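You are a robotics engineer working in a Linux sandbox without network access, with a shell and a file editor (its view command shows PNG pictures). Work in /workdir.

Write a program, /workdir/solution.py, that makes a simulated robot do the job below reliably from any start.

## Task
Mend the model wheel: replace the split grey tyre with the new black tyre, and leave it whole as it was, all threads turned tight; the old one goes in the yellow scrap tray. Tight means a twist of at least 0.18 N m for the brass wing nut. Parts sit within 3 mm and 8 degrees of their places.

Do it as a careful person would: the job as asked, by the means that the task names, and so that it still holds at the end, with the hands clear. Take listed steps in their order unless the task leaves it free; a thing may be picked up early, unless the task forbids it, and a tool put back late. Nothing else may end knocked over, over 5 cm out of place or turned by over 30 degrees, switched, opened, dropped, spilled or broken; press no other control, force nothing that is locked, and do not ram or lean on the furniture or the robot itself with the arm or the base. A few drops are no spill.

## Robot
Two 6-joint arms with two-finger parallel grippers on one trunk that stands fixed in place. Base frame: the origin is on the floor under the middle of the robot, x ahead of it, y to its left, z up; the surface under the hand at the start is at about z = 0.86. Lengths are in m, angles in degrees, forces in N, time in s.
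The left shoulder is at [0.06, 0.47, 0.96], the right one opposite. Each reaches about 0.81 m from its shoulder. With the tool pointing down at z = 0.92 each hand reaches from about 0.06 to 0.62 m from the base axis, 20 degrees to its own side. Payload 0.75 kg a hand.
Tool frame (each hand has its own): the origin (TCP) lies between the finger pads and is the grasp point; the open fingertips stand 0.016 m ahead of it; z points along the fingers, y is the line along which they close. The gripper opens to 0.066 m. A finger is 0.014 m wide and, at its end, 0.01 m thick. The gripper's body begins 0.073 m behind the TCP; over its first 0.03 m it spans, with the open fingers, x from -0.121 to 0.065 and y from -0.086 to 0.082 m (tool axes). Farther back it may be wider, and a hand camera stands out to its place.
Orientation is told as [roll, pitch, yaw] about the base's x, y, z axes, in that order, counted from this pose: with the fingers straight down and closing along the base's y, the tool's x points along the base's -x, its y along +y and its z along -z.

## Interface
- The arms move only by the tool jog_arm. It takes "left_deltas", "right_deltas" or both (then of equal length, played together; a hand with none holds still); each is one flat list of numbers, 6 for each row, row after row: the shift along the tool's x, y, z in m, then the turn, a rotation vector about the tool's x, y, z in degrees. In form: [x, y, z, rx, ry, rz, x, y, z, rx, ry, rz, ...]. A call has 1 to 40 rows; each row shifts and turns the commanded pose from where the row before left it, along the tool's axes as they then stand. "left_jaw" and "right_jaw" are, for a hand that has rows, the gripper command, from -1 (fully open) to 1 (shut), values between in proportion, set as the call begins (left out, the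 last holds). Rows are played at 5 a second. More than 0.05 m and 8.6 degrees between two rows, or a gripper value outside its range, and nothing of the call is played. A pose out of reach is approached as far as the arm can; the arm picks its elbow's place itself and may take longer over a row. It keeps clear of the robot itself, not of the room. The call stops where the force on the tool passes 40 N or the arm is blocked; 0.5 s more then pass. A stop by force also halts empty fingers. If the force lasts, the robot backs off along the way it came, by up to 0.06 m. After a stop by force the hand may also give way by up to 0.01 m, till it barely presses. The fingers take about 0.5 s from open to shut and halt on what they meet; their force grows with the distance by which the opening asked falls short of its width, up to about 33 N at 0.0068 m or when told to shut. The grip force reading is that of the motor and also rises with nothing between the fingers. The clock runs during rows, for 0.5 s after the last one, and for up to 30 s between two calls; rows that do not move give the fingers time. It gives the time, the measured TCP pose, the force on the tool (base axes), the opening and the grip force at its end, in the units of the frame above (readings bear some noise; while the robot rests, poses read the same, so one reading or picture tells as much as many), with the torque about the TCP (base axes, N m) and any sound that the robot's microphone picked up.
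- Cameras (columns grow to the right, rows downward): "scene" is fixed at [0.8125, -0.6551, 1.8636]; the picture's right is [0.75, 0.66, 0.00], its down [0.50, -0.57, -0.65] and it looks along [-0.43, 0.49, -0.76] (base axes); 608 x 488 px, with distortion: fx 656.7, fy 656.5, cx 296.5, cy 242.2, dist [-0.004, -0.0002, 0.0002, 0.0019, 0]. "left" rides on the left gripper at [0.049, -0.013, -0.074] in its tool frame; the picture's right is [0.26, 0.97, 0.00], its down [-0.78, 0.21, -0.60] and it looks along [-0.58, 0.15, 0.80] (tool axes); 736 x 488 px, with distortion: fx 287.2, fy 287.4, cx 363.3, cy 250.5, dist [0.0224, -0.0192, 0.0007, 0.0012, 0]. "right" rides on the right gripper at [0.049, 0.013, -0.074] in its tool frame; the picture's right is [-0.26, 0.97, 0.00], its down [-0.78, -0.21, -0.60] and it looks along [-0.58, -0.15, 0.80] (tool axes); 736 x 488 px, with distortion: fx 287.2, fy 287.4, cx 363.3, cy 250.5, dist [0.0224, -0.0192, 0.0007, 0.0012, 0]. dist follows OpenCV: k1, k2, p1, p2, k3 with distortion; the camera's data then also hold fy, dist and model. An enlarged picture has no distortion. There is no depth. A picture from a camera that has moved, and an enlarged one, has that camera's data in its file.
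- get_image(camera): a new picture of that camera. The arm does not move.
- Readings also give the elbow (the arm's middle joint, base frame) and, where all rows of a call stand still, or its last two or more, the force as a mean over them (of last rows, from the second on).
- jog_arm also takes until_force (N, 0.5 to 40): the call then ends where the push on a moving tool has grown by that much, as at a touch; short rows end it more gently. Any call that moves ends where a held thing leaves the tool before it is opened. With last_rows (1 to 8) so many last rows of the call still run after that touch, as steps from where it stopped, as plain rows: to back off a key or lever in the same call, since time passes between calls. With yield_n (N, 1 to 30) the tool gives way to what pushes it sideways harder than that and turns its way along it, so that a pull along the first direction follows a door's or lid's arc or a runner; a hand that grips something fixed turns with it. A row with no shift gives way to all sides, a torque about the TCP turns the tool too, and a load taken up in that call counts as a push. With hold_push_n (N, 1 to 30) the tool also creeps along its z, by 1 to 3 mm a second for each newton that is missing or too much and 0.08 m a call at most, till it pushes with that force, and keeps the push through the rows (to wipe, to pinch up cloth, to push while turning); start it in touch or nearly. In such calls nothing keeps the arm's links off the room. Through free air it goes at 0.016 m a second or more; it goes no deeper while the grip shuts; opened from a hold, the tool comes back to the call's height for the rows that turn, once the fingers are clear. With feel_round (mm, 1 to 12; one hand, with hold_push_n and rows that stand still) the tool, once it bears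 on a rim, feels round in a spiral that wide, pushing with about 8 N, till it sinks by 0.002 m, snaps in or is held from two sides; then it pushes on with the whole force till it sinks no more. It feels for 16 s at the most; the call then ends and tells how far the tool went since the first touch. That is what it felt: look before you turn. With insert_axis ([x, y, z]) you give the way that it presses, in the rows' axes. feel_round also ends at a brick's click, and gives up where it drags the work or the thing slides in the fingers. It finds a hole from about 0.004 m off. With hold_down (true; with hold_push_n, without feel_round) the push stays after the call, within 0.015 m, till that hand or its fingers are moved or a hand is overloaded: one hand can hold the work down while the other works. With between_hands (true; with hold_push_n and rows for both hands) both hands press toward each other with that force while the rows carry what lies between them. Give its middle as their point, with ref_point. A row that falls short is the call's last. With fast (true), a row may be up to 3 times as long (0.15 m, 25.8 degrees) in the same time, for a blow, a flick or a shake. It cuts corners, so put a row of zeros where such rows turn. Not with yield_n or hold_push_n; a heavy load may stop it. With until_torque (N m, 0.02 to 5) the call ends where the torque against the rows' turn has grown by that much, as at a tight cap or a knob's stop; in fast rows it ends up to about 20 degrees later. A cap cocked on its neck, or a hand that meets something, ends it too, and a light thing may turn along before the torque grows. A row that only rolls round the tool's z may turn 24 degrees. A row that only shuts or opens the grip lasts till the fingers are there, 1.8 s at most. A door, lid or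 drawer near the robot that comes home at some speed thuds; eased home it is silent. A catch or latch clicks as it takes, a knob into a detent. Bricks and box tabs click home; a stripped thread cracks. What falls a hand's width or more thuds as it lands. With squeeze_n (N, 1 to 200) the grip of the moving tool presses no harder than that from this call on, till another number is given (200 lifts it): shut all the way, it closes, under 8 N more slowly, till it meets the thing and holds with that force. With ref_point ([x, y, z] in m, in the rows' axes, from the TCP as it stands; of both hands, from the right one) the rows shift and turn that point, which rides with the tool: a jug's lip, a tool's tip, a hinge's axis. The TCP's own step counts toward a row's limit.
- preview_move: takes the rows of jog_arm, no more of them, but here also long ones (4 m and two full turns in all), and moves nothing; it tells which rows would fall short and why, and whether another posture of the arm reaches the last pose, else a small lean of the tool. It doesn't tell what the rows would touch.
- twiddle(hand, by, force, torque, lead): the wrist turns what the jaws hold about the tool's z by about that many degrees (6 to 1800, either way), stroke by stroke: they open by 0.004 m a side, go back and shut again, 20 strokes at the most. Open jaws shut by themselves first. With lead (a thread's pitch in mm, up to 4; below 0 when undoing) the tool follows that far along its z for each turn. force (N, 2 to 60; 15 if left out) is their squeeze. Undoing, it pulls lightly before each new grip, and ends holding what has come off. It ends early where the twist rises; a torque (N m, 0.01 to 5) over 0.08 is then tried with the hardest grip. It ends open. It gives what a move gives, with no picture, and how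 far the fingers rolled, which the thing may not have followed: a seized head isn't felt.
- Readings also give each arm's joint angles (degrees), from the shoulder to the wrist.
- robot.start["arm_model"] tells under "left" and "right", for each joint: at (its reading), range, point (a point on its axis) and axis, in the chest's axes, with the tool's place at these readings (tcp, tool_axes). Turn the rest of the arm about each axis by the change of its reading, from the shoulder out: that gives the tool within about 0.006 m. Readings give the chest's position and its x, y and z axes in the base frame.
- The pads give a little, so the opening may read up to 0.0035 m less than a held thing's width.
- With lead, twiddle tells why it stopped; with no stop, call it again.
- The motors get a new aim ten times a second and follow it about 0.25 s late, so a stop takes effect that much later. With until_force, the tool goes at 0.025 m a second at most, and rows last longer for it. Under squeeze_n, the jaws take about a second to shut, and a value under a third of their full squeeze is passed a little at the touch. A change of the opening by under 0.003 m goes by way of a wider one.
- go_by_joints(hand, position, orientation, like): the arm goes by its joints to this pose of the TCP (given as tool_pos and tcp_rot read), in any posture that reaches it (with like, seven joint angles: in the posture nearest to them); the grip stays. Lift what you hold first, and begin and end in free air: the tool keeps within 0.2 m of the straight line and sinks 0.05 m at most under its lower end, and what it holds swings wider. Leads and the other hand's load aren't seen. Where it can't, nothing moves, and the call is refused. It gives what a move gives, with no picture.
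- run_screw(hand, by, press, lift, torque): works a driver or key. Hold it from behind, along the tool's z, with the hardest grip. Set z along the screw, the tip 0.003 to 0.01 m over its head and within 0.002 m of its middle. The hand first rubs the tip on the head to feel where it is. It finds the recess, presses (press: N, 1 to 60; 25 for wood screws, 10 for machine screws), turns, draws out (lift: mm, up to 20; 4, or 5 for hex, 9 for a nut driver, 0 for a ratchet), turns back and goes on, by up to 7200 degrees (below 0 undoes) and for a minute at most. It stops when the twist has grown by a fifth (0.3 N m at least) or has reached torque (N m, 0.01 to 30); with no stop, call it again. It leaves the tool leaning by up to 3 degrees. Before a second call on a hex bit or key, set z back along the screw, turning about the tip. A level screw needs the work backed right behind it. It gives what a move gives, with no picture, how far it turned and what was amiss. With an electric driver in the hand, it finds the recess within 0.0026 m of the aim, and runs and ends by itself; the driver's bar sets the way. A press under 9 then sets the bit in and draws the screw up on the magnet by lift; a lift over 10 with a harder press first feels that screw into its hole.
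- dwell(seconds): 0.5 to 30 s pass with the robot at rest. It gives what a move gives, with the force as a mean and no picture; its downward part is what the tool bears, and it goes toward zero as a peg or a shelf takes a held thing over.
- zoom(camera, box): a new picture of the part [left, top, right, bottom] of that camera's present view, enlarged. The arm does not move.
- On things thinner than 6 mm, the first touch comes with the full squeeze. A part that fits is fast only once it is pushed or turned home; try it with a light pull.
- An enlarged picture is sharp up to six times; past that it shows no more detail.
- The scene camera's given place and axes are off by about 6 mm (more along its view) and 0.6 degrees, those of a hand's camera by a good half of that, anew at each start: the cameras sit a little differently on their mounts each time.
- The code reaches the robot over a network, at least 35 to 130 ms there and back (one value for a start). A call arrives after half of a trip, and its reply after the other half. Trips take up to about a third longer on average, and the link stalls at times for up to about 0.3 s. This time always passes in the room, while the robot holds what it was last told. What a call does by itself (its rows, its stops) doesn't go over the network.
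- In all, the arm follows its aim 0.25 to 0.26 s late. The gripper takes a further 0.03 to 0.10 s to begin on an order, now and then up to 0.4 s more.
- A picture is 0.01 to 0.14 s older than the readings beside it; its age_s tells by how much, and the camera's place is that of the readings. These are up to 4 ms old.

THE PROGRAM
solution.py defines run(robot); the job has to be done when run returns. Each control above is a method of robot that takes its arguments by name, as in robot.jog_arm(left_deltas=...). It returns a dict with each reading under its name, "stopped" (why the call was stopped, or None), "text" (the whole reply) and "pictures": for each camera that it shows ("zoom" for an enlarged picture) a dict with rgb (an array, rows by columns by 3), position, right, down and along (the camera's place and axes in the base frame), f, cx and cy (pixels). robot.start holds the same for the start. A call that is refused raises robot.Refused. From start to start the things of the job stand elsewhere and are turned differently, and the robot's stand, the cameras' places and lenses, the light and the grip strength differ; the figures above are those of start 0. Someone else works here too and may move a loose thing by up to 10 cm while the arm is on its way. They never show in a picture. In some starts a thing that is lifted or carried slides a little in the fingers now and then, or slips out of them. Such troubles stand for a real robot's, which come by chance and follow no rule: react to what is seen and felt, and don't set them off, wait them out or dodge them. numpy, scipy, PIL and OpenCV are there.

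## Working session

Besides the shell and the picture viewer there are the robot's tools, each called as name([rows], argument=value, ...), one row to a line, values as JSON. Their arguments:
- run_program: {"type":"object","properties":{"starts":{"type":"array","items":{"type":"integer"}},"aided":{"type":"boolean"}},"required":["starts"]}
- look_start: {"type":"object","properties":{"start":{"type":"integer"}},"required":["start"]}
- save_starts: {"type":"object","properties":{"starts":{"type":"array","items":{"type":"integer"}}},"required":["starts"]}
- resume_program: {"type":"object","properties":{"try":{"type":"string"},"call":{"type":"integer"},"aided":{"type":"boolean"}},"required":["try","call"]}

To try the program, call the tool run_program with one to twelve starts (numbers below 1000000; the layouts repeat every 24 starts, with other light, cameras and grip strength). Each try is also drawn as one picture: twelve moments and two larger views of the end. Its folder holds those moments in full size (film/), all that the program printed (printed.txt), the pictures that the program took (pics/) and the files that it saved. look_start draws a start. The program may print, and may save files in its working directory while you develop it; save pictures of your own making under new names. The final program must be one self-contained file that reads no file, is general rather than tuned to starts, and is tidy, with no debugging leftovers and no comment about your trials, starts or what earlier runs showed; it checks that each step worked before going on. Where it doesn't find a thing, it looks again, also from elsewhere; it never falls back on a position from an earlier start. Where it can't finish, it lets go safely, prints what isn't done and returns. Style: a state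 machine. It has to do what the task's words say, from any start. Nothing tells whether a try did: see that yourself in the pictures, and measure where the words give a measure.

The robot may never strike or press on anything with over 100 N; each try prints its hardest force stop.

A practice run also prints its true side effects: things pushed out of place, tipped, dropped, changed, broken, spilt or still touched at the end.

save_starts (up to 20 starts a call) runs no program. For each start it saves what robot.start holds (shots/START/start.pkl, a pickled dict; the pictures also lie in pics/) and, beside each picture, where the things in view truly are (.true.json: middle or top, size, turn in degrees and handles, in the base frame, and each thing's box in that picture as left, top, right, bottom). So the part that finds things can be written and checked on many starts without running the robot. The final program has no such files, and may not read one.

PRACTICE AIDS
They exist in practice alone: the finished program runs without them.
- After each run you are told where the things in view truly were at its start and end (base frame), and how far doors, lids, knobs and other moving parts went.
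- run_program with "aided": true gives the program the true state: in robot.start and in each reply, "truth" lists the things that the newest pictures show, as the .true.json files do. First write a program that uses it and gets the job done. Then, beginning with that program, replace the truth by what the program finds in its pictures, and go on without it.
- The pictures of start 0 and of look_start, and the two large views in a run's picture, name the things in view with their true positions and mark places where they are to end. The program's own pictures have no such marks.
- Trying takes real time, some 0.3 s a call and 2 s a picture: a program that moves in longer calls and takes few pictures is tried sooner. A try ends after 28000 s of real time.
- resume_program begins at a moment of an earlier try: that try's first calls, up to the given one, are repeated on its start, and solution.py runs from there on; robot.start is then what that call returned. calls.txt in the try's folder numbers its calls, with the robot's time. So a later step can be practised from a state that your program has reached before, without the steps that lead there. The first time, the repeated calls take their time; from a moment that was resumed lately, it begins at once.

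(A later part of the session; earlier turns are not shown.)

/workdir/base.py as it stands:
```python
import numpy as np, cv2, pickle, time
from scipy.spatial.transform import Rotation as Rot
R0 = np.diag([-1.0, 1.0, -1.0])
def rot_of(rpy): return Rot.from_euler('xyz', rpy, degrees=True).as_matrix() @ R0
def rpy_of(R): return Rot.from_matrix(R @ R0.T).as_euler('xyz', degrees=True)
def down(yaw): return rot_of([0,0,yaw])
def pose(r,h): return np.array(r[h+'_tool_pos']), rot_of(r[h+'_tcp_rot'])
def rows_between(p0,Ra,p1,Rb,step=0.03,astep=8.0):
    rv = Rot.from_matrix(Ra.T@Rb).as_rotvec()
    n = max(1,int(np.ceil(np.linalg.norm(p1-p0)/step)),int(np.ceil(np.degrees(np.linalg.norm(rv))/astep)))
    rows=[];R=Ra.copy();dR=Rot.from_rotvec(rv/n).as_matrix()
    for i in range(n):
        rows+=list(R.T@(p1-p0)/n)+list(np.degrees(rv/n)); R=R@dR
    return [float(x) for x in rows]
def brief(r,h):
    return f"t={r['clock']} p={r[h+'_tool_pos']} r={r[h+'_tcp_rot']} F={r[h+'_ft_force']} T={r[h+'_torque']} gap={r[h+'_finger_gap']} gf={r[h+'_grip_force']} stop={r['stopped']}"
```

```bash
cd /workdir; ls runs/003_start4 runs/003_start4/*/; cut -c1-420 runs/003_start4/printed.txt | head -85 | cut -c1-330; head -8 runs/003_start4/calls.txt | cut -c1-200
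```

```text
runs/003_start4:
calls.txt
film
film.png
pics
printed.txt
solution.py

runs/003_start4/film/:
00_0s.png
01_5s.png
02_10s.png
03_10s.png
04_16s.png
05_21s.png
06_27s.png
07_32s.png
08_38s.png
09_38s.png
10_43s.png
11_44s.png

runs/003_start4/pics/:
000_left.json
000_left.png
000_right.json
000_right.png
000_scene.json
000_scene.png
001_zoom.json
001_zoom.png
003_right.json
003_right.png
004_zoom.json
004_zoom.png
006_right.json
006_right.png
007_zoom.json
007_zoom.png
009_right.json
009_right.png
010_zoom.json
010_zoom.png
<class 'list'> [{'name': 'new black tyre', 'centre': [0.332, -0.074, 0.872], 'size': [0.058, 0.058, 0.024], 'yaw': 77.0, 'tilt': 0, 'foot_top_z': [0.86, 0.884]}, {'name': 'red bead ring', 'centre': [0.4, -0.07, 0.922], 'size': [0.042, 0.042, 0.008], 'yaw': -90.0, 'tilt': 0, 'foot_top_z': [0.918, 0.926]}, {'name': 'brass wing nut
4.85 times; it has an f, cx and cy of its own {'position': array([0.9167, 0.0086, 1.3968]), 'right': array([0.0018, 1.    , 0.    ]), 'down': array([ 0.5347, -0.001 , -0.845 ]), 'along': array([-0.845 ,  0.0016, -0.5347]), 'f': 2862.0, 'cx': 632.2, 'cy': -309.8, 'age_s': 0.045, 'rgb': (486, 608, 3)}
[ 0.36 -0.07  1.05] t=1.9 p=[0.3591, -0.0706, 1.0493] r=[0.0, -0.1, 0.0] F=[-5.6, -7.4, -4.4] T=[0.12, -0.07, 0.02] gap=0.0661 gf=0.1 stop=None []
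{'position': array([ 0.3104, -0.0582,  1.1238]), 'right': array([2.567e-01, 9.665e-01, 8.000e-04]), 'down': array([ 0.7746, -0.2061,  0.5979]), 'along': array([ 0.5781, -0.1528, -0.8016]), 'f': 701.6, 'cx': 335.1, 'cy': 419.3, 'age_s': 0.044, 'rgb': (486, 736, 3)}
[ 0.4  -0.07  1.02] t=3.0 p=[0.3997, -0.0722, 1.0201] r=[-0.4, 0.3, -0.2] F=[-6.3, -7.3, -3.4] T=[-0.15, 0.04, 0.01] gap=0.0661 gf=0.1 stop=None []
{'position': array([ 0.3515, -0.0593,  1.0942]), 'right': array([ 0.2596,  0.9657, -0.0065]), 'down': array([ 0.7779, -0.2051,  0.5939]), 'along': array([ 0.5722, -0.1592, -0.8045]), 'f': 701.6, 'cx': 356.9, 'cy': 516.9, 'age_s': 0.022, 'rgb': (486, 736, 3)}
[ 0.4   -0.07   0.985] t=4.2 p=[0.4023, -0.0699, 0.9798] r=[-0.6, 0.5, -0.3] F=[4.6, 6.5, 2.0] T=[-0.12, 0.07, 0.02] gap=0.0661 gf=0.0 stop=None []
{'position': array([ 0.3543, -0.0566,  1.054 ]), 'right': array([ 0.2604,  0.9655, -0.0117]), 'down': array([ 0.7798, -0.2031,  0.5921]), 'along': array([ 0.5692, -0.1634, -0.8057]), 'f': 701.9, 'cx': 366.6, 'cy': 473.0, 'age_s': 0.032, 'rgb': (486, 736, 3)}
clock: 4.2
left_tool_pos: [0.2734, 0.0931, 1.107]
left_tcp_rot: [0.7, 0.5, -0.1]
left_ft_force: [-1.3, 1.4, -1.1]
left_torque: [-0.04, -0.03, -0.01]
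left_finger_gap: 0.066
left_grip_force: 0.1
left_joint angles: [60.4, 17.5, 0.0, 57.4, 0.1, 106.1, 60.3]
left_elbow: [0.1319, 0.342, 1.2255]
right_tool_pos: [0.4023, -0.0699, 0.9798]
right_tcp_rot: [-0.6, 0.5, -0.3]
right_ft_force: [4.6, 6.5, 2.0]
right_torque: [-0.12, 0.07, 0.02]
right_finger_gap: 0.0661
right_grip_force: 0.0
right_joint angles: [49.4, 37.5, 0.0, 49.2, 0.0, 94.1, 49.7]
right_elbow: [0.2083, -0.2945, 1.161]
right joints allow a turn about the tool's z of: [120.0, -220.0]
chest position: [0.0001, 0.0001, 0.96]
chest axes: [[1.0, 0.0, 0.0], [0.0, 1.0, 0.0], [0.0, 0.0, 1.0]]
t=5.1 p=[0.4021, -0.0699, 0.9793] r=[-0.6, 0.5, -0.3] F=[4.9, 6.0, 2.2] T=[-0.15, 0.04, -0.03] gap=0.0661 gf=0.1 stop=None
t=5.8 p=[0.4021, -0.07, 0.9793] r=[-0.6, 0.5, -0.3] F=[4.9, 5.5, 2.2] T=[-0.13, 0.07, -0.02] gap=0.0661 gf=0.1 stop=None
t=6.6 p=[0.402, -0.07, 0.9793] r=[-0.6, 0.5, -0.2] F=[5.6, 6.1, 1.5] T=[-0.12, 0.01, -0.02] gap=0.0661 gf=0.0 stop=None
[0.001, 0, 0] t=7.4 p=[0.4019, -0.07, 0.9793] r=[-0.6, 0.5, -0.2] F=[5.0, 5.8, 2.4] T=[-0.16, 0.03, -0.01] gap=0.0661 gf=0.1 stop=None
[0.001, 0, 0] t=8.2 p=[0.4014, -0.0699, 0.9777] r=[-0.7, 0.6, -0.2] F=[6.6, 7.3, 2.6] T=[-0.14, 0.08, 0.0] gap=0.0661 gf=0.1 stop=None
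[0.001, 0, 0] t=8.9 p=[0.3989, -0.0697, 0.975] r=[-1.0, 0.9, 0.0] F=[7.6, 8.0, 2.7] T=[-0.16, 0.09, 0.0] gap=0.0661 gf=0.1 stop=None
[0.001, 0, 0] t=9.7 p=[0.3984, -0.0697, 0.9738] r=[-1.0, 0.9, 0.0] F=[8.4, 9.4, 3.4] T=[-0.13, 0.06, 0.02] gap=0.0661 gf=0.1 stop=None
[0.001, 0, 0] t=10.5 p=[0.3973, -0.0696, 0.9741] r=[-1.0, 0.9, 0.0] F=[8.0, 8.2, 2.3] T=[-0.14, 0.07, 0.0] gap=0.0661 gf=0.1 stop=None
[0.001, 0, 0] t=11.2 p=[0.3964, -0.0693, 0.9744] r=[-1.0, 0.9, 0.0] F=[7.9, 9.5, 1.9] T=[-0.12, 0.07, 0.01] gap=0.0661 gf=0.0 stop=None
[-0.001, 0, 0] t=12.0 p=[0.3964, -0.0692, 0.9745] r=[-1.0, 0.9, 0.0] F=[4.0, 5.5, 0.7] T=[-0.14, 0.02, 0.02] gap=0.0661 gf=0.0 stop=None
[-0.001, 0, 0] t=12.8 p=[0.3964, -0.0692, 0.9747] r=[-1.0, 0.9, 0.1] F=[0.2, 0.5, -1.4] T=[0.0, -0.01, -0.01] gap=0.0661 gf=0.1 stop=None
[-0.001, 0, 0] t=13.6 p=[0.3965, -0.0689, 0.9752] r=[-0.9, 0.8, 0.1] F=[-0.1, 1.1, -1.5] T=[0.01, -0.08, -0.01] gap=0.0661 gf=0.0 stop=None
[-0.001, 0, 0] t=14.3 p=[0.3965, -0.0689, 0.9754] r=[-0.9, 0.8, 0.1] F=[0.6, 0.8, -0.8] T=[0.0, -0.04, -0.02] gap=0.0661 gf=0.0 stop=None
[-0.001, 0, 0] t=15.2 p=[0.3971, -0.0691, 0.9757] r=[-0.9, 0.8, 0.1] F=[-2.3, -1.8, -3.1] T=[0.02, -0.08, -0.01] gap=0.0661 gf=0.1 stop=None
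[-0.001, 0, 0] t=15.9 p=[0.3977, -0.0689, 0.9772] r=[-0.7, 0.7, 0.1] F=[-4.1, -3.4, -1.9] T=[0.1, -0.15, -0.03] gap=0.0661 gf=0.0 stop=None
[-0.001, 0, 0] t=16.7 p=[0.3981, -0.0688, 0.9783] r=[-0.6, 0.6, 0.0] F=[-3.3, -4.2, -2.5] T=[0.09, -0.15, 0.0] gap=0.0661 gf=0.1 stop=None
[-0.001, 0, 0] t=17.5 p=[0.4002, -0.0688, 0.982] r=[-0.3, 0.3, 0.0] F=[-4.4, -5.4, -2.4] T=[0.08, -0.15, 0.01] gap=0.0661 gf=0.0 stop=None
[0, 0.001, 0] t=18.3 p=[0.4004, -0.0685, 0.9837] r=[-0.2, 0.2, 0.0] F=[-5.3, -7.1, -2.4] T=[0.1, -0.13, -0.04] gap=0.0661 gf=0.0 stop=None
[0, 0.001, 0] t=19.0 p=[0.401, -0.0678, 0.985] r=[0.0, 0.1, 0.0] F=[-5.5, -7.2, -3.0] T=[0.1, -0.12, 0.0] gap=0.0661 gf=0.2 stop=None
[0, 0.001, 0] t=19.8 p=[0.4018, -0.0669, 0.9847] r=[0.0, 0.1, 0.0] F=[-6.7, -7.0, -3.6] T=[0.12, -0.08, 0.03] gap=0.0661 gf=0.0 stop=None
[0, 0.001, 0] t=20.6 p=[0.4019, -0.0669, 0.9856] r=[0.0, 0.1, 0.0] F=[-6.5, -7.9, -3.8] T=[0.11, -0.11, -0.01] gap=0.0661 gf=0.0 stop=None
[0, 0.001, 0] t=21.4 p=[0.4023, -0.0658, 0.9856] r=[0.0, 0.1, 0.0] F=[-5.6, -8.0, -3.0] T=[0.09, -0.12, 0.0] gap=0.0661 gf=0.2 stop=None
[0, 0.001, 0] t=22.1 p=[0.4023, -0.0657, 0.9857] r=[0.0, 0.1, 0.0] F=[-6.9, -8.3, -2.6] T=[0.12, -0.13, 0.0] gap=0.0661 gf=0.1 stop=None
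[0, -0.001, 0] t=22.9 p=[0.4023, -0.0656, 0.9857] r=[0.0, 0.1, 0.0] F=[-2.5, -2.4, -0.3] T=[0.0, -0.01, -0.03] gap=0.0661 gf=0.0 stop=None
[0, -0.001, 0] t=23.7 p=[0.4023, -0.0656, 0.9856] r=[0.0, 0.1, 0.0] F=[-2.3, -3.0, -1.5] T=[0.01, 0.01, -0.03] gap=0.0661 gf=0.0 stop=None
[0, -0.001, 0] t=24.4 p=[0.4023, -0.0656, 0.9856] r=[0.0, 0.1, 0.0] F=[0.7, 2.0, 0.8] T=[-0.11, 0.04, 0.0] gap=0.0661 gf=0.0 stop=None
[0, -0.001, 0] t=25.2 p=[0.4022, -0.0656, 0.9854] r=[0.0, 0.1, 0.0] F=[3.2, 3.8, 2.6] T=[-0.11, 0.05, -0.04] gap=0.0661 gf=0.0 stop=None
[0, -0.001, 0] t=26.0 p=[0.4014, -0.0663, 0.9834] r=[-0.1, 0.2, 0.0] F=[4.1, 4.7, 3.0] T=[-0.14, 0.09, -0.01] gap=0.0661 gf=0.0 stop=None
[0, -0.001, 0] t=26.8 p=[0.4013, -0.0679, 0.9796] r=[-0.5, 0.5, 0.0] F=[4.7, 6.3, 1.4] T=[-0.13, 0.06, -0.03] gap=0.0661 gf=0.0 stop=None
[0, -0.001, 0] t=27.5 p=[0.4009, -0.0684, 0.9777] r=[-0.6, 0.6, 0.0] F=[6.4, 8.6, 2.2] T=[-0.18, 0.07, 0.04] gap=0.0661 gf=0.1 stop=None
[0, -0.001, 0] t=28.3 p=[0.4016, -0.0702, 0.9757] r=[-0.8, 0.8, 0.0] F=[7.5, 7.9, 2.1] T=[-0.09, 0.1, 0.01] gap=0.0661 gf=0.0 stop=None
[0, 0, -0.001] t=29.1 p=[0.4016, -0.0703, 0.9753] r=[-0.8, 0.8, 0.0] F=[3.4, 4.5, -0.5] T=[0.09, -0.07, -0.02] gap=0.0661 gf=0.1 stop=None
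[0, 0, -0.001] t=29.9 p=[0.4016, -0.0703, 0.9755] r=[-0.8, 0.8, 0.0] F=[4.3, 4.2, -1.4] T=[0.09, -0.11, -0.03] gap=0.0661 gf=0.0 stop=None
[0, 0, -0.001] t=30.6 p=[0.4012, -0.0707, 0.9756] r=[-1.0, 0.9, 0.0] F=[1.4, 1.6, -1.5] T=[0.09, -0.13, -0.01] gap=0.0661 gf=0.0 stop=None
[0, 0, -0.001] t=31.4 p=[0.4015, -0.0709, 0.9769] r=[-0.9, 0.9, 0.0] F=[-1.0, -1.4, -3.3] T=[0.09, -0.17, 0.02] gap=0.0661 gf=0.1 stop=None
[0, 0, -0.001] t=32.2 p=[0.4015, -0.0708, 0.9786] r=[-0.9, 0.9, 0.0] F=[-2.0, -1.7, -3.6] T=[0.1, -0.16, -0.04] gap=0.0661 gf=0.1 stop=None
[0, 0, -0.001] t=33.0 p=[0.4014, -0.0709, 0.9789] r=[-0.9, 0.9, 0.0] F=[-0.6, -1.4, -2.9] T=[0.08, -0.14, 0.03] gap=0.0661 gf=0.1 stop=None
[0, 0, -0.001] t=33.7 p=[0.4013, -0.071, 0.98] r=[-0.9, 0.9, 0.0] F=[-1.7, -1.0, -2.7] T=[0.08, -0.1, -0.02] gap=0.0661 gf=0.2 stop=None
[0, 0, -0.001] t=34.5 p=[0.4012, -0.0707, 0.982] r=[-0.9, 0.9, 0.0] F=[-1.8, -2.0, -2.9] T=[0.1, -0.13, 0.0] gap=0.0661 gf=0.0 stop=None
[0, 0, -0.001] t=35.3 p=[0.4012, -0.0708, 0.9842] r=[-0.8, 0.8, 0.0] F=[-1.7, -3.0, -2.8] T=[0.08, -0.11, -0.03] gap=0.0661 gf=0.0 stop=None
[0, 0, -0.001] t=36.0 p=[0.4013, -0.0707, 0.9845] r=[-0.8, 0.8, 0.0] F=[-2.2, -2.3, -3.1] T=[0.13, -0.08, 0.0] gap=0.0661 gf=0.0 stop=None
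[0, 0, 0.001] t=36.8 p=[0.4013, -0.0707, 0.9847] r=[-0.8, 0.8, 0.0] F=[1.6, 1.5, -0.5] T=[-0.03, -0.03, 0.02] gap=0.0661 gf=0.0 stop=None
[0, 0, 0.001] t=37.6 p=[0.4015, -0.0708, 0.9845] r=[-0.7, 0.8, 0.0] F=[1.0, 2.0, -0.1] T=[-0.07, 0.0, 0.01] gap=0.0661 gf=0.0 stop=None
[0, 0, 0.001] t=38.3 p=[0.4016, -0.0708, 0.9847] r=[-0.7, 0.7, 0.0] F=[-0.3, 0.7, -1.8] T=[-0.03, 0.01, 0.0] gap=0.0661 gf=0.2 stop=None
[0, 0, 0.001] t=39.1 p=[0.4016, -0.0708, 0.9848] r=[-0.7, 0.7, 0.0] F=[-0.3, 1.7, 0.8] T=[-0.11, 0.05, 0.0] gap=0.0661 gf=0.1 stop=None
[0, 0, 0.001] t=39.9 p=[0.4017, -0.0706, 0.9828] r=[-0.6, 0.7, 0.0] F=[7.9, 8.0, 2.4] T=[-0.12, 0.11, -0.04] gap=0.0661 gf=0.0 stop=None
[0, 0, 0.001] t=40.6 p=[0.402, -0.0704, 0.9824] r=[-0.6, 0.6, 0.0] F=[5.7, 6.9, 1.8] T=[-0.14, 0.06, -0.01] gap=0.0661 gf=0.0 stop=None
[0, 0, 0.001] t=41.4 p=[0.4022, -0.0703, 0.9816] r=[-0.5, 0.6, 0.0] F=[5.6, 6.3, 1.7] T=[-0.14, 0.07, -0.05] gap=0.0661 gf=0.2 stop=None
[0, 0, 0.001] t=42.2 p=[0.4019, -0.0706, 0.9796] r=[-0.6, 0.7, 0.0] F=[5.9, 7.1, 2.8] T=[-0.14, 0.08, -0.01] gap=0.0661 gf=0.1 stop=None
[0, 0, 0.001] t=43.0 p=[0.4018, -0.0707, 0.9789] r=[-0.6, 0.7, 0.0] F=[5.7, 6.9, 2.3] T=[-0.14, 0.07, -0.02] gap=0.0661 gf=0.1 stop=None
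[0, 0, 0.001] t=43.7 p=[0.4019, -0.0708, 0.9783] r=[-0.6, 0.7, 0.0] F=[4.9, 7.9, 2.3] T=[-0.1, 0.1, -0.01] gap=0.0661 gf=0.0 stop=None
clock: 43.7
left_tool_pos: [0.2736, 0.0932, 1.1072]
left_tcp_rot: [0.7, 0.6, -0.1]
left_ft_force: [0.1, 1.0, -0.2]
left_torque: [0.03, 0.0, -0.03]
left_finger_gap: 0.066
1 0.2 s zoom
2 1.9 s jog_arm
3 1.9 s get_image
4 2.0 s zoom
5 3.0 s jog_arm
6 3.1 s get_image
7 3.1 s zoom
8 4.2 s jog_arm
```

```bash
cd /workdir; python3 -c "
import cv2,numpy as np
P='runs/003_start4/pics/'
a=[cv2.resize(cv2.imread(P+n+'.png'),(736,488)) for n in ['001_zoom','004_zoom','006_right','007_zoom','009_right','010_zoom']]
cv2.imwrite('tmp/a.png',np.vstack([np.hstack(a[i*2:i*2+2]) for i in range(3)]))"
```

```text
(no output)
```

View /workdir/tmp/a.png

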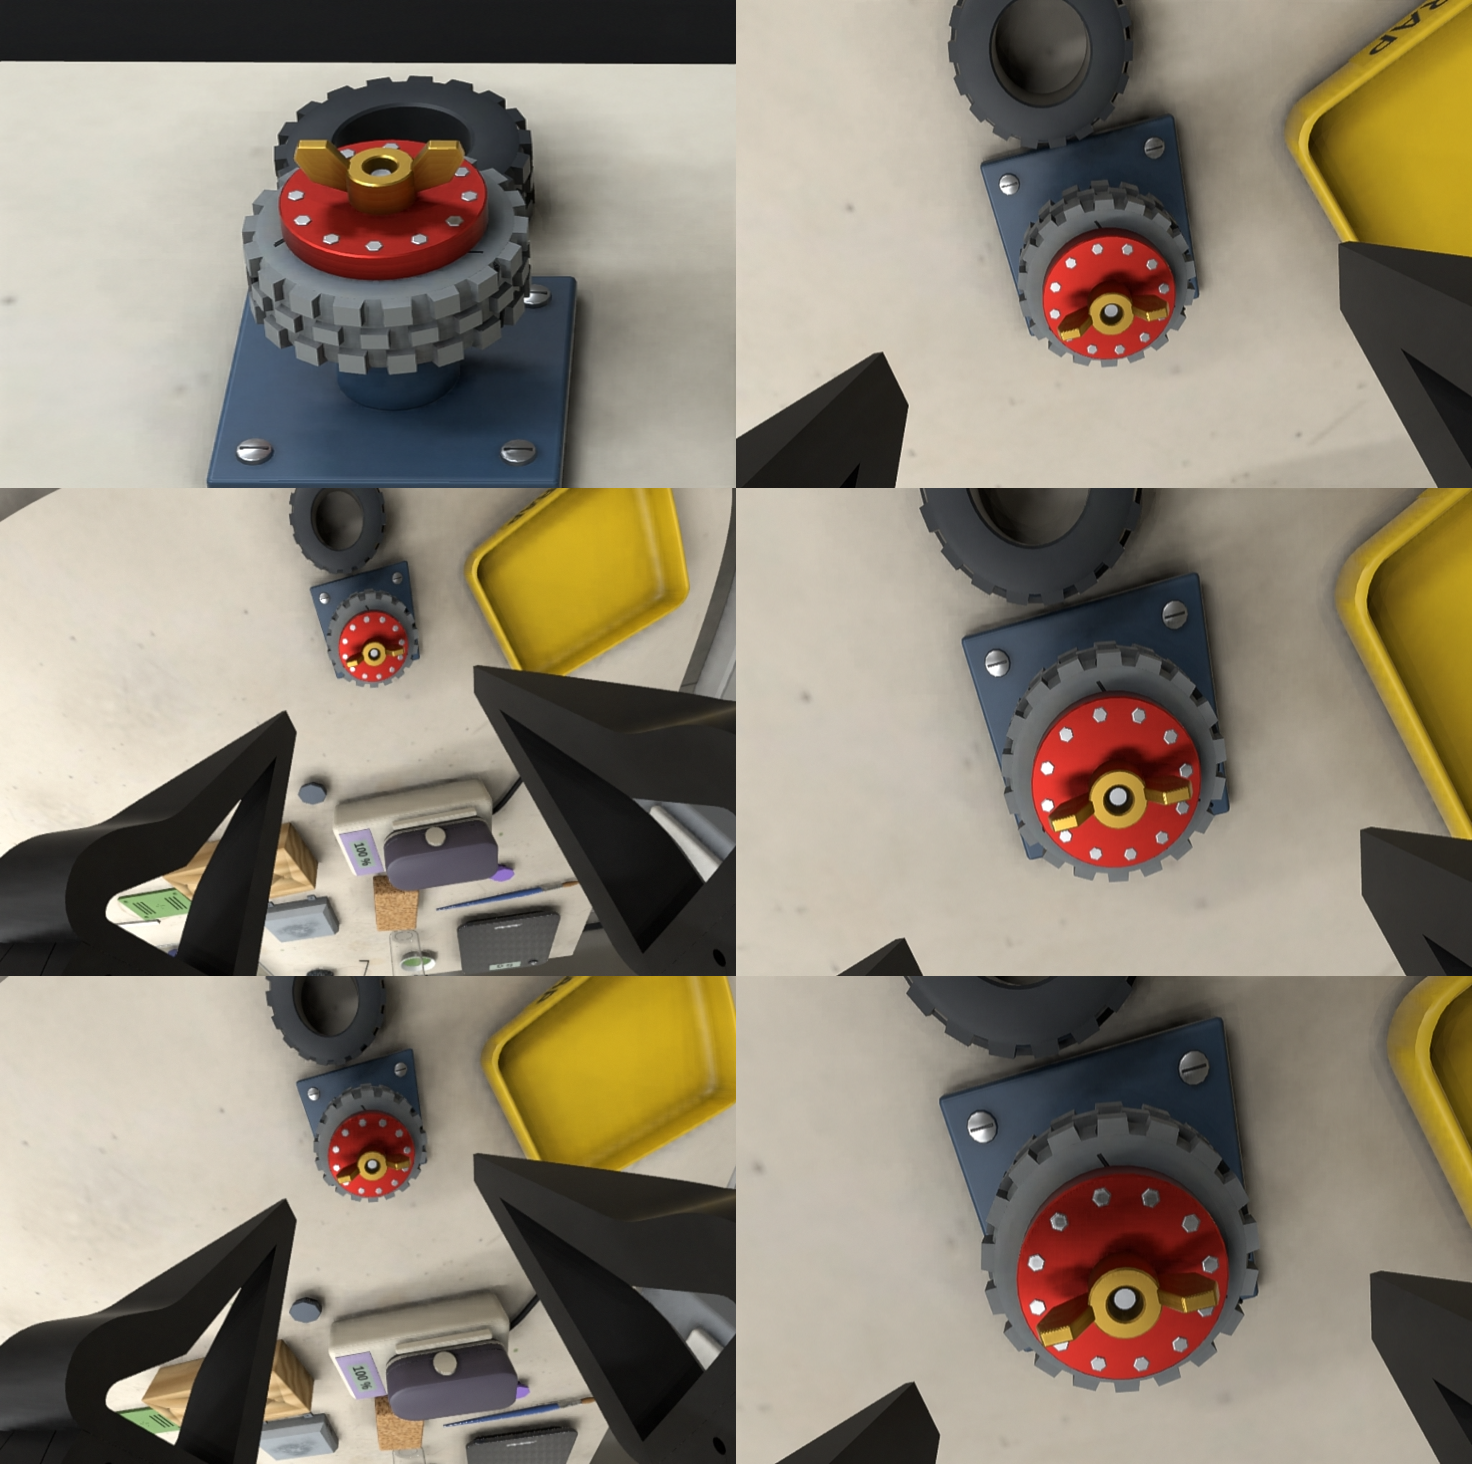

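```bash
cd /workdir; cat > dev.py <<'EOF'
import json,cv2,numpy as np,glob,os,pickle
from scipy.spatial.transform import Rotation as Rot
from scipy.optimize import least_squares
np.set_printoptions(precision=4,suppress=True,linewidth=170)
def load(path):
    path=path.replace('.png','')
    d=json.load(open(path+'.json'))
    for k in ('position','right','down','along','dist'):
        if k in d: d[k]=np.array(d[k],float)
    d['rgb']=cv2.imread(path+'.png')[:,:,::-1].copy()
    return d
def sheet(ims,cols,out,w=None):
    if w: ims=[cv2.resize(i,(w,int(w*i.shape[0]/i.shape[1])),interpolation=cv2.INTER_AREA) for i in ims]
    H=max(i.shape[0] for i in ims);W=max(i.shape[1] for i in ims)
    rows=(len(ims)+cols-1)//cols
    S=np.zeros((rows*H,cols*W,3),np.uint8)
    for k,i in enumerate(ims):
        if i.ndim==2: i=np.dstack([i]*3)
        S[k//cols*H:k//cols*H+i.shape[0],k%cols*W:k%cols*W+i.shape[1]]=i
    cv2.imwrite(out,S[:,:,::-1])
EOF
cat > t1.py <<'EOF'
from dev import *
P='runs/003_start4/pics/'
def blobs(pic):
    im=pic['rgb'].astype(float)
    red=(im[...,0]>1.8*im[...,1])&(im[...,0]>60)
    n,l,s,c=cv2.connectedComponentsWithStats(red.astype(np.uint8))
    k=1+np.argmax(s[1:,4]); hull=cv2.convexHull(np.argwhere(l==k)[:,::-1].astype(np.int32))
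    m=np.zeros(red.shape,np.uint8); cv2.fillConvexPoly(m,hull,1)
    g=(m>0)&(im[...,2]>0.75*im[...,0])&(im[...,2]>70)
    n,l,s,c=cv2.connectedComponentsWithStats(g.astype(np.uint8))
    return [(np.round(c[i],1).tolist(),int(s[i,4])) for i in range(1,n) if s[i,4]>20]
for n,scr in [('001_zoom',[(210,449),(428,449),(442,294)]),('004_zoom',[(273,184),(418,147)]),('007_zoom',[(261,174),(438,126)]),('010_zoom',[(246,150),(458,91)])]:
    pic=load(P+n); B=blobs(pic)
    def back(uv,z):
        d=pic['along']+pic['right']*(uv[0]-pic['cx'])/pic['f']+pic['down']*(uv[1]-pic['cy'])/pic['f']
        return pic['position']+d*(z-pic['position'][2])/d[2]
    Q=np.array([back(b[0],0.927) for b in B])
    r=least_squares(lambda x:np.hypot(Q[:,0]-x[0],Q[:,1]-x[1])-x[2],[*Q[:,:2].mean(0),0.017],loss='soft_l1',f_scale=0.0003)
    print(n,r.x,np.round(np.degrees(np.arctan2(Q[:,1]-r.x[1],Q[:,0]-r.x[0]))),[b[1] for b in B])
    print('   screws',[back(s,0.866) for s in scr])
EOF
python3 t1.py
```

```text
001_zoom [ 0.4008 -0.0664  0.0171] [ 120. -173.  -92.   90.  -61.   60.  -31.   30.   -1.] [71, 81, 89, 87, 91, 64, 94, 94, 102]
   screws [array([ 0.4245, -0.0937,  0.866 ]), array([ 0.4246, -0.0404,  0.866 ]), array([ 0.3715, -0.0398,  0.866 ])]
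004_zoom [ 0.4105 -0.0726  0.0174] [ 178.  149. -152.  120. -121.   90.   -2.  -90.   28.  -31.   -2.] [77, 74, 72, 72, 64, 70, 136, 64, 60, 57, 58]
   screws [array([ 0.3864, -0.1017,  0.866 ]), array([ 0.3872, -0.0479,  0.866 ])]
007_zoom [ 0.4087 -0.0703  0.0172] [ 178.  149. -152.  119. -121.   89.    3.  -91.   59.  -61.   29.  -31.   -1.] [140, 141, 134, 133, 121, 126, 249, 109, 114, 101, 106, 99, 97]
   screws [array([ 0.3842, -0.0991,  0.866 ]), array([ 0.3854, -0.0459,  0.866 ])]
010_zoom [ 0.4072 -0.0686  0.0172] [ 179.  151. -151.  120. -121.   90.   -3.  -90.   58.   29.  -58.  -30.   -1.] [134, 85, 208, 202, 192, 188, 364, 165, 86, 156, 79, 146, 147]
   screws [array([ 0.3832, -0.0978,  0.866 ]), array([ 0.384 , -0.0445,  0.866 ])]
```

```bash
cd /workdir; cat >> base.py <<'EOF'
class Kin:
    J=[0,1,3,4,5,6]
    def __init__(s,start,h):
        m=start['arm_model'][h]; c=np.array(start['chest position']); A=np.array(start['chest axes']).T
        s.at=np.radians(m['at'])[s.J]; s.lim=np.radians(m['range'])[s.J]
        s.pt=np.array(m['point'])[s.J]@A.T+c; s.ax=np.array(m['axis'])[s.J]@A.T
        s.ax/=np.linalg.norm(s.ax,axis=1)[:,None]
        s.p0=A@m['tcp']+c; s.R0=Rot.from_matrix(A@np.array(m['tool_axes']).T).as_matrix()
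    def fk(s,q):
        R=np.eye(3);t=np.zeros(3);ax=[];pt=[]
        for i in range(6):
            ax.append(R@s.ax[i]);pt.append(R@s.pt[i]+t)
            Q=Rot.from_rotvec(s.ax[i]*(q[i]-s.at[i])).as_matrix()
            t=t+R@(s.pt[i]-Q@s.pt[i]);R=R@Q
        p=R@s.p0+t; ax=np.array(ax)
        return p,R@s.R0,np.vstack([np.cross(ax,p-np.array(pt)).T,ax.T])
def joints(r,h): return np.radians(r[h+'_joint angles'])[Kin.J]
EOF
cat > body.py <<'EOF'
def project(pic,P):
    d=np.array(P)-pic['position']; z=d@pic['along']
    return pic['cx']+pic['f']*(d@pic['right'])/z, pic['cy']+pic['f']*(d@pic['down'])/z
def run(robot):
    r=robot.start
    T={t['name']:t for t in r['truth']}
    W=np.array(T['red bead ring']['centre'])
    h='right' if W[1]<0 else 'left'
    K=Kin(r,h); log=[]
    p,R=pose(r,h)
    def go(p1,R1,tag,pic=False):
        nonlocal p,R,r
        r=robot.jog_arm(**{h+'_deltas':rows_between(p,R,p1,R1)})
        p,R=p1,R1
        e={'tag':tag,'pc':p,'Rc':R,'r':{k:v for k,v in r.items() if k not in('pictures','truth','text')}}
        if pic:
            z=robot.zoom(camera=h,box=[250,60,490,260]); e['pic']=z['pictures']['zoom']
        log.append(e)
    go(np.array([W[0],W[1],1.05]),down(0),'a')
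    go(np.array([W[0],W[1],0.98]),down(0),'a',True)
    q0=joints(r,h); pf,Rf,_=K.fk(q0); pc0,Rc0=p,R
    amp=[1.0,1.5,2.0,3,3,3]
    for j in range(6):
        seq=[2,4,6,7,8,7,6,5,4,3,2,1,0,-1,-2,-3,-4,-6,-8,-7,-6,-5,-4,-3,-2,-1,0]
        for k,a in enumerate(seq):
            q=q0.copy(); q[j]+=np.radians(amp[j]*a/8)
            p1,R1,_=K.fk(q)
            go(pc0+p1-pf,R1@Rf.T@Rc0,(j,amp[j]*a/8),k in(4,12,18,26))
    pickle.dump((h,robot.start['arm_model'],{k:v for k,v in robot.start.items() if k!='pictures'},log),open('log.pkl','wb'))
EOF
cat base.py body.py > solution.py
```

```text
(no output)
```

run_program(starts=[4,9], aided=true)

```text
start 4: the program ran to its end; ended at 132 s after 189 calls; force stops 0; side effects: none; picture: runs/004_start4/film.png
truly, at the start (base frame, m): new black tyre middle [0.332, -0.074, 0.872], turned 77.0 degrees; red bead ring middle [0.4, -0.07, 0.922], turned -90.0 degrees; brass wing nut middle [0.4, -0.07, 0.935], turned -90.0 degrees; split grey tyre middle [0.4, -0.07, 0.906], turned -90.0 degrees; yellow scrap tray top [0.403, 0.079, 0.864], turned -65.0 degrees; yellow scrap tray middle [0.403, 0.079, 0.872], turned -65.0 degrees; failed grey print with shifted layers middle [0.556, -0.169, 0.867], turned 164.0 degrees; right catch of the spare battery middle [0.596, -0.05, 0.919], slid to -0.0 (shut 0.0, open 0.003); battery charger plug middle [0.65, 0.148, 0.96], turned 0.0 degrees; battery charger cord middle [0.625, 0.09, 0.874]; spare drill battery middle [0.63, -0.05, 0.918], turned 0.0 degrees; battery charger middle [0.63, -0.07, 0.884], turned 0.0 degrees
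truly, at the end (base frame, m): new black tyre middle [0.332, -0.074, 0.872], turned 77.0 degrees; red bead ring middle [0.4, -0.07, 0.922], turned -90.0 degrees; brass wing nut middle [0.4, -0.07, 0.935], turned -90.0 degrees; split grey tyre middle [0.4, -0.07, 0.906], turned -90.0 degrees; yellow scrap tray top [0.403, 0.079, 0.864], turned -65.0 degrees; silver wheel rim middle [0.4, -0.07, 0.912], turned -90.0 degrees; yellow scrap tray middle [0.403, 0.079, 0.872], turned -65.0 degrees; right catch of the spare battery middle [0.596, -0.05, 0.919], slid to -0.0 (shut 0.0, open 0.003); failed grey print with shifted layers middle [0.556, -0.169, 0.867], turned 164.0 degrees; spare drill battery middle [0.63, -0.05, 0.918], turned 0.0 degrees; battery charger middle [0.63, -0.07, 0.884], turned 0.0 degrees; battery charger cord middle [0.625, 0.09, 0.874]; battery charger plug middle [0.65, 0.148, 0.96], turned 0.0 degrees; wooden backing block middle [0.65, -0.29, 0.879], turned 94.0 degrees; failed green print with shifted layers middle [0.765, -0.008, 0.864], turned 90.0 degrees; failed purple print with shifted layers middle [0.776, 0.038, 0.866], turned 127.0 degrees
truly, parts that move: right catch of the spare battery slides from 0 (shut) to 3 (open) mm: -0 at the start, -0 to -0 on the way, -0 at the end

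start 9: the program ran to its end; ended at 132 s after 189 calls; force stops 0; side effects: none; picture: runs/004_start9/film.png
truly, at the start (base frame, m): new black tyre middle [0.459, -0.179, 0.872], turned -6.0 degrees; red bead ring middle [0.4, 0.03, 0.922], turned -90.0 degrees; brass wing nut middle [0.4, 0.03, 0.935], turned -90.0 degrees; split grey tyre middle [0.4, 0.03, 0.906], turned -90.0 degrees; yellow scrap tray top [0.398, 0.171, 0.864], turned -76.0 degrees; yellow scrap tray middle [0.398, 0.171, 0.872], turned -76.0 degrees; failed grey print with shifted layers middle [0.556, -0.069, 0.867], turned 164.0 degrees; right catch of the spare battery middle [0.596, 0.05, 0.919], slid to -0.0 (shut 0.0, open 0.003); spare drill battery middle [0.63, 0.05, 0.918], turned 0.0 degrees; battery charger plug middle [0.65, 0.248, 0.96], turned 0.0 degrees; battery charger cord middle [0.625, 0.19, 0.874]; battery charger middle [0.63, 0.03, 0.884], turned 0.0 degrees
truly, at the end (base frame, m): new black tyre middle [0.459, -0.179, 0.872], turned -6.0 degrees; red bead ring middle [0.4, 0.03, 0.922], turned -90.0 degrees; brass wing nut middle [0.4, 0.03, 0.935], turned -90.0 degrees; split grey tyre middle [0.4, 0.03, 0.906], turned -90.0 degrees; yellow scrap tray top [0.398, 0.171, 0.864], turned -76.0 degrees; silver wheel rim middle [0.4, 0.03, 0.912], turned -90.0 degrees; yellow scrap tray middle [0.398, 0.171, 0.872], turned -76.0 degrees; right catch of the spare battery middle [0.596, 0.05, 0.919], slid to -0.0 (shut 0.0, open 0.003); failed grey print with shifted layers middle [0.556, -0.069, 0.867], turned 164.0 degrees; spare drill battery middle [0.63, 0.05, 0.918], turned 0.0 degrees; battery charger middle [0.63, 0.03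, 0.884], turned 0.0 degrees; battery charger cord middle [0.625, 0.19, 0.874]; battery charger plug middle [0.65, 0.248, 0.96], turned 0.0 degrees; wooden backing block middle [0.65, -0.19, 0.879], turned 94.0 degrees; failed green print with shifted layers middle [0.765, 0.092, 0.864], turned 90.0 degrees; failed purple print with shifted layers middle [0.776, 0.138, 0.866], turned 127.0 degrees
truly, parts that move: right catch of the spare battery slides from 0 (shut) to 3 (open) mm: -0 at the start, -0 to -0 on the way, -0 at the end
```

```bash
cd /workdir; ls runs/*; python3 -c "import matplotlib; print(matplotlib.__version__)"; python3 -c "import numba"; which gcc g++
```

```text
runs/003_start4:
calls.txt
film
film.png
pics
printed.txt
solution.py

runs/004_start4:
calls.txt
film
film.png
log.pkl
pics
printed.txt
solution.py

runs/004_start9:
calls.txt
film
film.png
log.pkl
pics
printed.txt
solution.pyTraceback (most recent call last):
  File "<string>", line 1, in <module>
    import matplotlib; print(matplotlib.__version__)
    ^^^^^^^^^^^^^^^^^
ModuleNotFoundError: No module named 'matplotlib'
Traceback (most recent call last):
  File "<string>", line 1, in <module>
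    import numba
ModuleNotFoundError: No module named 'numba'
which: no gcc in (/usr/local/sbin:/usr/local/bin:/usr/sbin:/usr/bin:/sbin:/bin)
which: no g++ in (/usr/local/sbin:/usr/local/bin:/usr/sbin:/usr/bin:/sbin:/bin)
```

```bash
cd /workdir; cat > t2.py <<'EOF'
from dev import *
from base import *
import sys
for run in ['004_start4','004_start9']:
    h,am,st,log=pickle.load(open(f'runs/{run}/log.pkl','rb'))
    K=Kin(st,h)
    def ik(p,R,q):
        for i in range(20):
            pf,Rf,J=K.fk(q); q=q+np.linalg.solve(J,np.r_[p-pf,Rot.from_matrix(R@Rf.T).as_rotvec()])
        return q
    r=log[1]['r']; q0=joints(r,h); pm,Rm=pose(r,h); pf,Rf,_=K.fk(q0)
    print(run,np.degrees(q0),'model err',(pm-pf)*1000,np.degrees(Rot.from_matrix(Rm@Rf.T).as_rotvec()))
    off=pm-pf; Ro=Rm@Rf.T
    E=[];TT=[];rows={}
    for e in log[2:]:
        r=e['r']; q=joints(r,h); p,R=pose(r,h)
        qm=ik(p-off,Ro.T@R,q); qc=ik(e['pc']-off,Ro.T@e['Rc'],q)
        J=K.fk(q)[2]; tau=J.T@np.r_[r[h+'_ft_force'],r[h+'_torque']]
        j=e['tag'][0]; E.append(np.degrees(qc-qm)); TT.append(tau)
        rows.setdefault(j,[]).append((np.degrees(qc-q0)[j],np.degrees(qm-q0)[j],tau[j]))
    E=np.array(E);TT=np.array(TT)
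    for j in range(6):
        a=np.array(rows[j]); print('j',j,'fit tau/deg',np.polyfit(E[:,j],TT[:,j],1), 'range',E[:,j].min().round(2),E[:,j].max().round(2))
        if run=='004_start4' or j<3:
            print('  cmd ',' '.join(f'{x:5.2f}' for x in a[:,0])); print('  meas',' '.join(f'{x:5.2f}' for x in a[:,1]))
EOF
python3 t2.py
```

```text
004_start4 [49.5 38.2 49.8  0.1 93.4 49.8] model err [-0.0209 -0.3148 -0.0744] [-0.0903  0.0698  0.0486]
j 0 fit tau/deg [-0.4868  0.0146] range -0.24 0.25
  cmd   0.40  0.65  0.90  1.03  1.15  1.03  0.90  0.78  0.65  0.52  0.40  0.27  0.15  0.02 -0.10 -0.23 -0.35 -0.61 -0.86 -0.73 -0.61 -0.48 -0.35 -0.23 -0.10  0.02  0.15
  meas  0.14  0.51  0.71  0.85  0.90  0.91  0.95  0.92  0.86  0.73  0.64  0.47  0.38  0.17  0.07 -0.05 -0.18 -0.44 -0.65 -0.65 -0.65 -0.64 -0.37 -0.27 -0.10 -0.03 -0.00
j 1 fit tau/deg [-0.0431  0.064 ] range -1.95 0.19
  cmd  -1.70 -1.34 -0.99 -0.81 -0.63 -0.81 -0.99 -1.16 -1.34 -1.52 -1.70 -1.87 -2.05 -2.23 -2.41 -2.58 -2.76 -3.12 -3.47 -3.29 -3.12 -2.94 -2.76 -2.58 -2.41 -2.23 -2.05
  meas -0.83 -0.91 -0.90 -0.82 -0.82 -0.86 -0.84 -0.80 -0.84 -0.83 -0.83 -0.85 -0.81 -0.85 -0.90 -0.94 -1.02 -1.45 -1.52 -1.49 -1.48 -1.69 -1.72 -1.69 -1.80 -1.75 -1.75
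j 2 fit tau/deg [-0.5463  0.2496] range -0.22 1.48
  cmd   2.14  2.64  3.14  3.39  3.64  3.39  3.14  2.89  2.64  2.39  2.14  1.89  1.64  1.39  1.14  0.89  0.64  0.14 -0.36 -0.11  0.14  0.39  0.64  0.89  1.14  1.39  1.64
  meas  1.73  1.78  2.53  3.05  3.10  3.23  3.21  2.73  1.99  1.93  1.89  1.75  1.67  1.40  1.36  0.76  0.72  0.17 -0.67 -0.67 -0.49 -0.55  0.35  0.44  0.81  0.91  0.84
j 3 fit tau/deg [-0.2197 -0.049 ] range -0.78 0.16
  cmd   0.69  1.44  2.20  2.57  2.95  2.57  2.20  1.82  1.44  1.07  0.69  0.32 -0.06 -0.43 -0.81 -1.18 -1.56 -2.31 -3.06 -2.68 -2.31 -1.93 -1.56 -1.18 -0.81 -0.43 -0.06
  meas  0.87  1.38  2.15  2.58  2.94  3.02  2.67  1.96  1.96  1.61  0.89  0.89  0.17  0.11 -0.17 -0.88 -0.88 -1.53 -2.46 -2.46 -2.46 -1.68 -1.68 -0.83 -0.83 -0.12 -0.04
j 4 fit tau/deg [-0.5536 -0.2489] range -1.16 0.35
  cmd  -0.31  0.46  1.22  1.60  1.99  1.60  1.22  0.84  0.46  0.08 -0.31 -0.69 -1.07 -1.45 -1.83 -2.22 -2.60 -3.36 -4.12 -3.74 -3.36 -2.98 -2.60 -2.22 -1.83 -1.45 -1.07
  meas  0.09  0.15  1.05  1.37  1.88  2.22  1.65  0.85  0.84  0.72  0.25  0.08 -0.27 -0.84 -1.08 -1.44 -1.82 -2.94 -3.38 -3.40 -3.60 -3.13 -2.62 -2.56 -1.96 -1.03 -1.32
j 5 fit tau/deg [-0.0334 -0.0078] range -0.6 0.51
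  cmd   0.61  1.37  2.12  2.50  2.88  2.50  2.12  1.74  1.37  0.99  0.61  0.23 -0.15 -0.52 -0.90 -1.28 -1.66 -2.41 -3.17 -2.79 -2.41 -2.04 -1.66 -1.28 -0.90 -0.52 -0.15
  meas  0.32  1.25  1.86  2.24  2.53  2.53  2.23  1.91  1.62  1.42  1.21  0.44  0.03 -0.37 -0.57 -0.88 -1.65 -2.09 -3.13 -2.74 -2.74 -2.34 -1.95 -1.64 -1.24 -1.04 -0.05
004_start9 [53.4 38.2 47.6  0.1 95.6 53.7] model err [-0.0603  0.358  -0.3388] [0.1225 0.0326 0.0545]
j 0 fit tau/deg [-0.2965 -0.3533] range -1.48 -0.89
  cmd  -0.87 -0.63 -0.40 -0.28 -0.16 -0.28 -0.40 -0.52 -0.63 -0.75 -0.87 -0.99 -1.11 -1.23 -1.34 -1.46 -1.58 -1.82 -2.05 -1.94 -1.82 -1.70 -1.58 -1.46 -1.34 -1.23 -1.11
  meas  0.26  0.39  0.76  0.89  0.87  0.87  0.84  0.87  0.85  0.55  0.52  0.29  0.24  0.21  0.03 -0.03 -0.13 -0.52 -0.64 -0.66 -0.66 -0.65 -0.59 -0.57 -0.38 -0.11 -0.08
j 1 fit tau/deg [-0.1138  1.3251] range 9.47 12.06
  cmd  10.19 10.59 10.99 11.19 11.39 11.19 10.99 10.79 10.59 10.39 10.19  9.99  9.78  9.58  9.38  9.18  8.98  8.57  8.17  8.37  8.57  8.78  8.98  9.18  9.38  9.58  9.78
  meas -0.75 -0.72 -0.61 -0.56 -0.44 -0.44 -0.49 -0.40 -0.42 -0.47 -0.43 -0.46 -0.38 -0.37 -0.56 -0.52 -0.50 -1.05 -1.60 -1.66 -1.67 -1.67 -1.69 -1.67 -1.77 -1.77 -1.74
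j 2 fit tau/deg [0.0246 0.3462] range -20.07 -16.72
  cmd  -16.92 -16.06 -15.23 -14.82 -14.42 -14.82 -15.23 -15.64 -16.06 -16.49 -16.92 -17.36 -17.80 -18.26 -18.72 -19.19 -19.66 -20.65 -21.69 -21.17 -20.65 -20.15 -19.66 -19.19 -18.72 -18.26 -17.80
  meas  0.81  1.27  2.12  2.15  2.31  2.45  2.41  1.95  1.93  1.23  1.45  0.90  0.04  0.11 -0.37 -0.41 -0.39 -0.72 -1.62 -1.69 -1.22 -1.25 -1.12 -0.17  0.14  0.17  0.20
j 3 fit tau/deg [-0.0198 -0.0075] range -0.5 0.3
j 4 fit tau/deg [-1.1563  7.7872] range 6.11 7.58
j 5 fit tau/deg [-0.0076 -0.0101] range -1.61 -0.75
```

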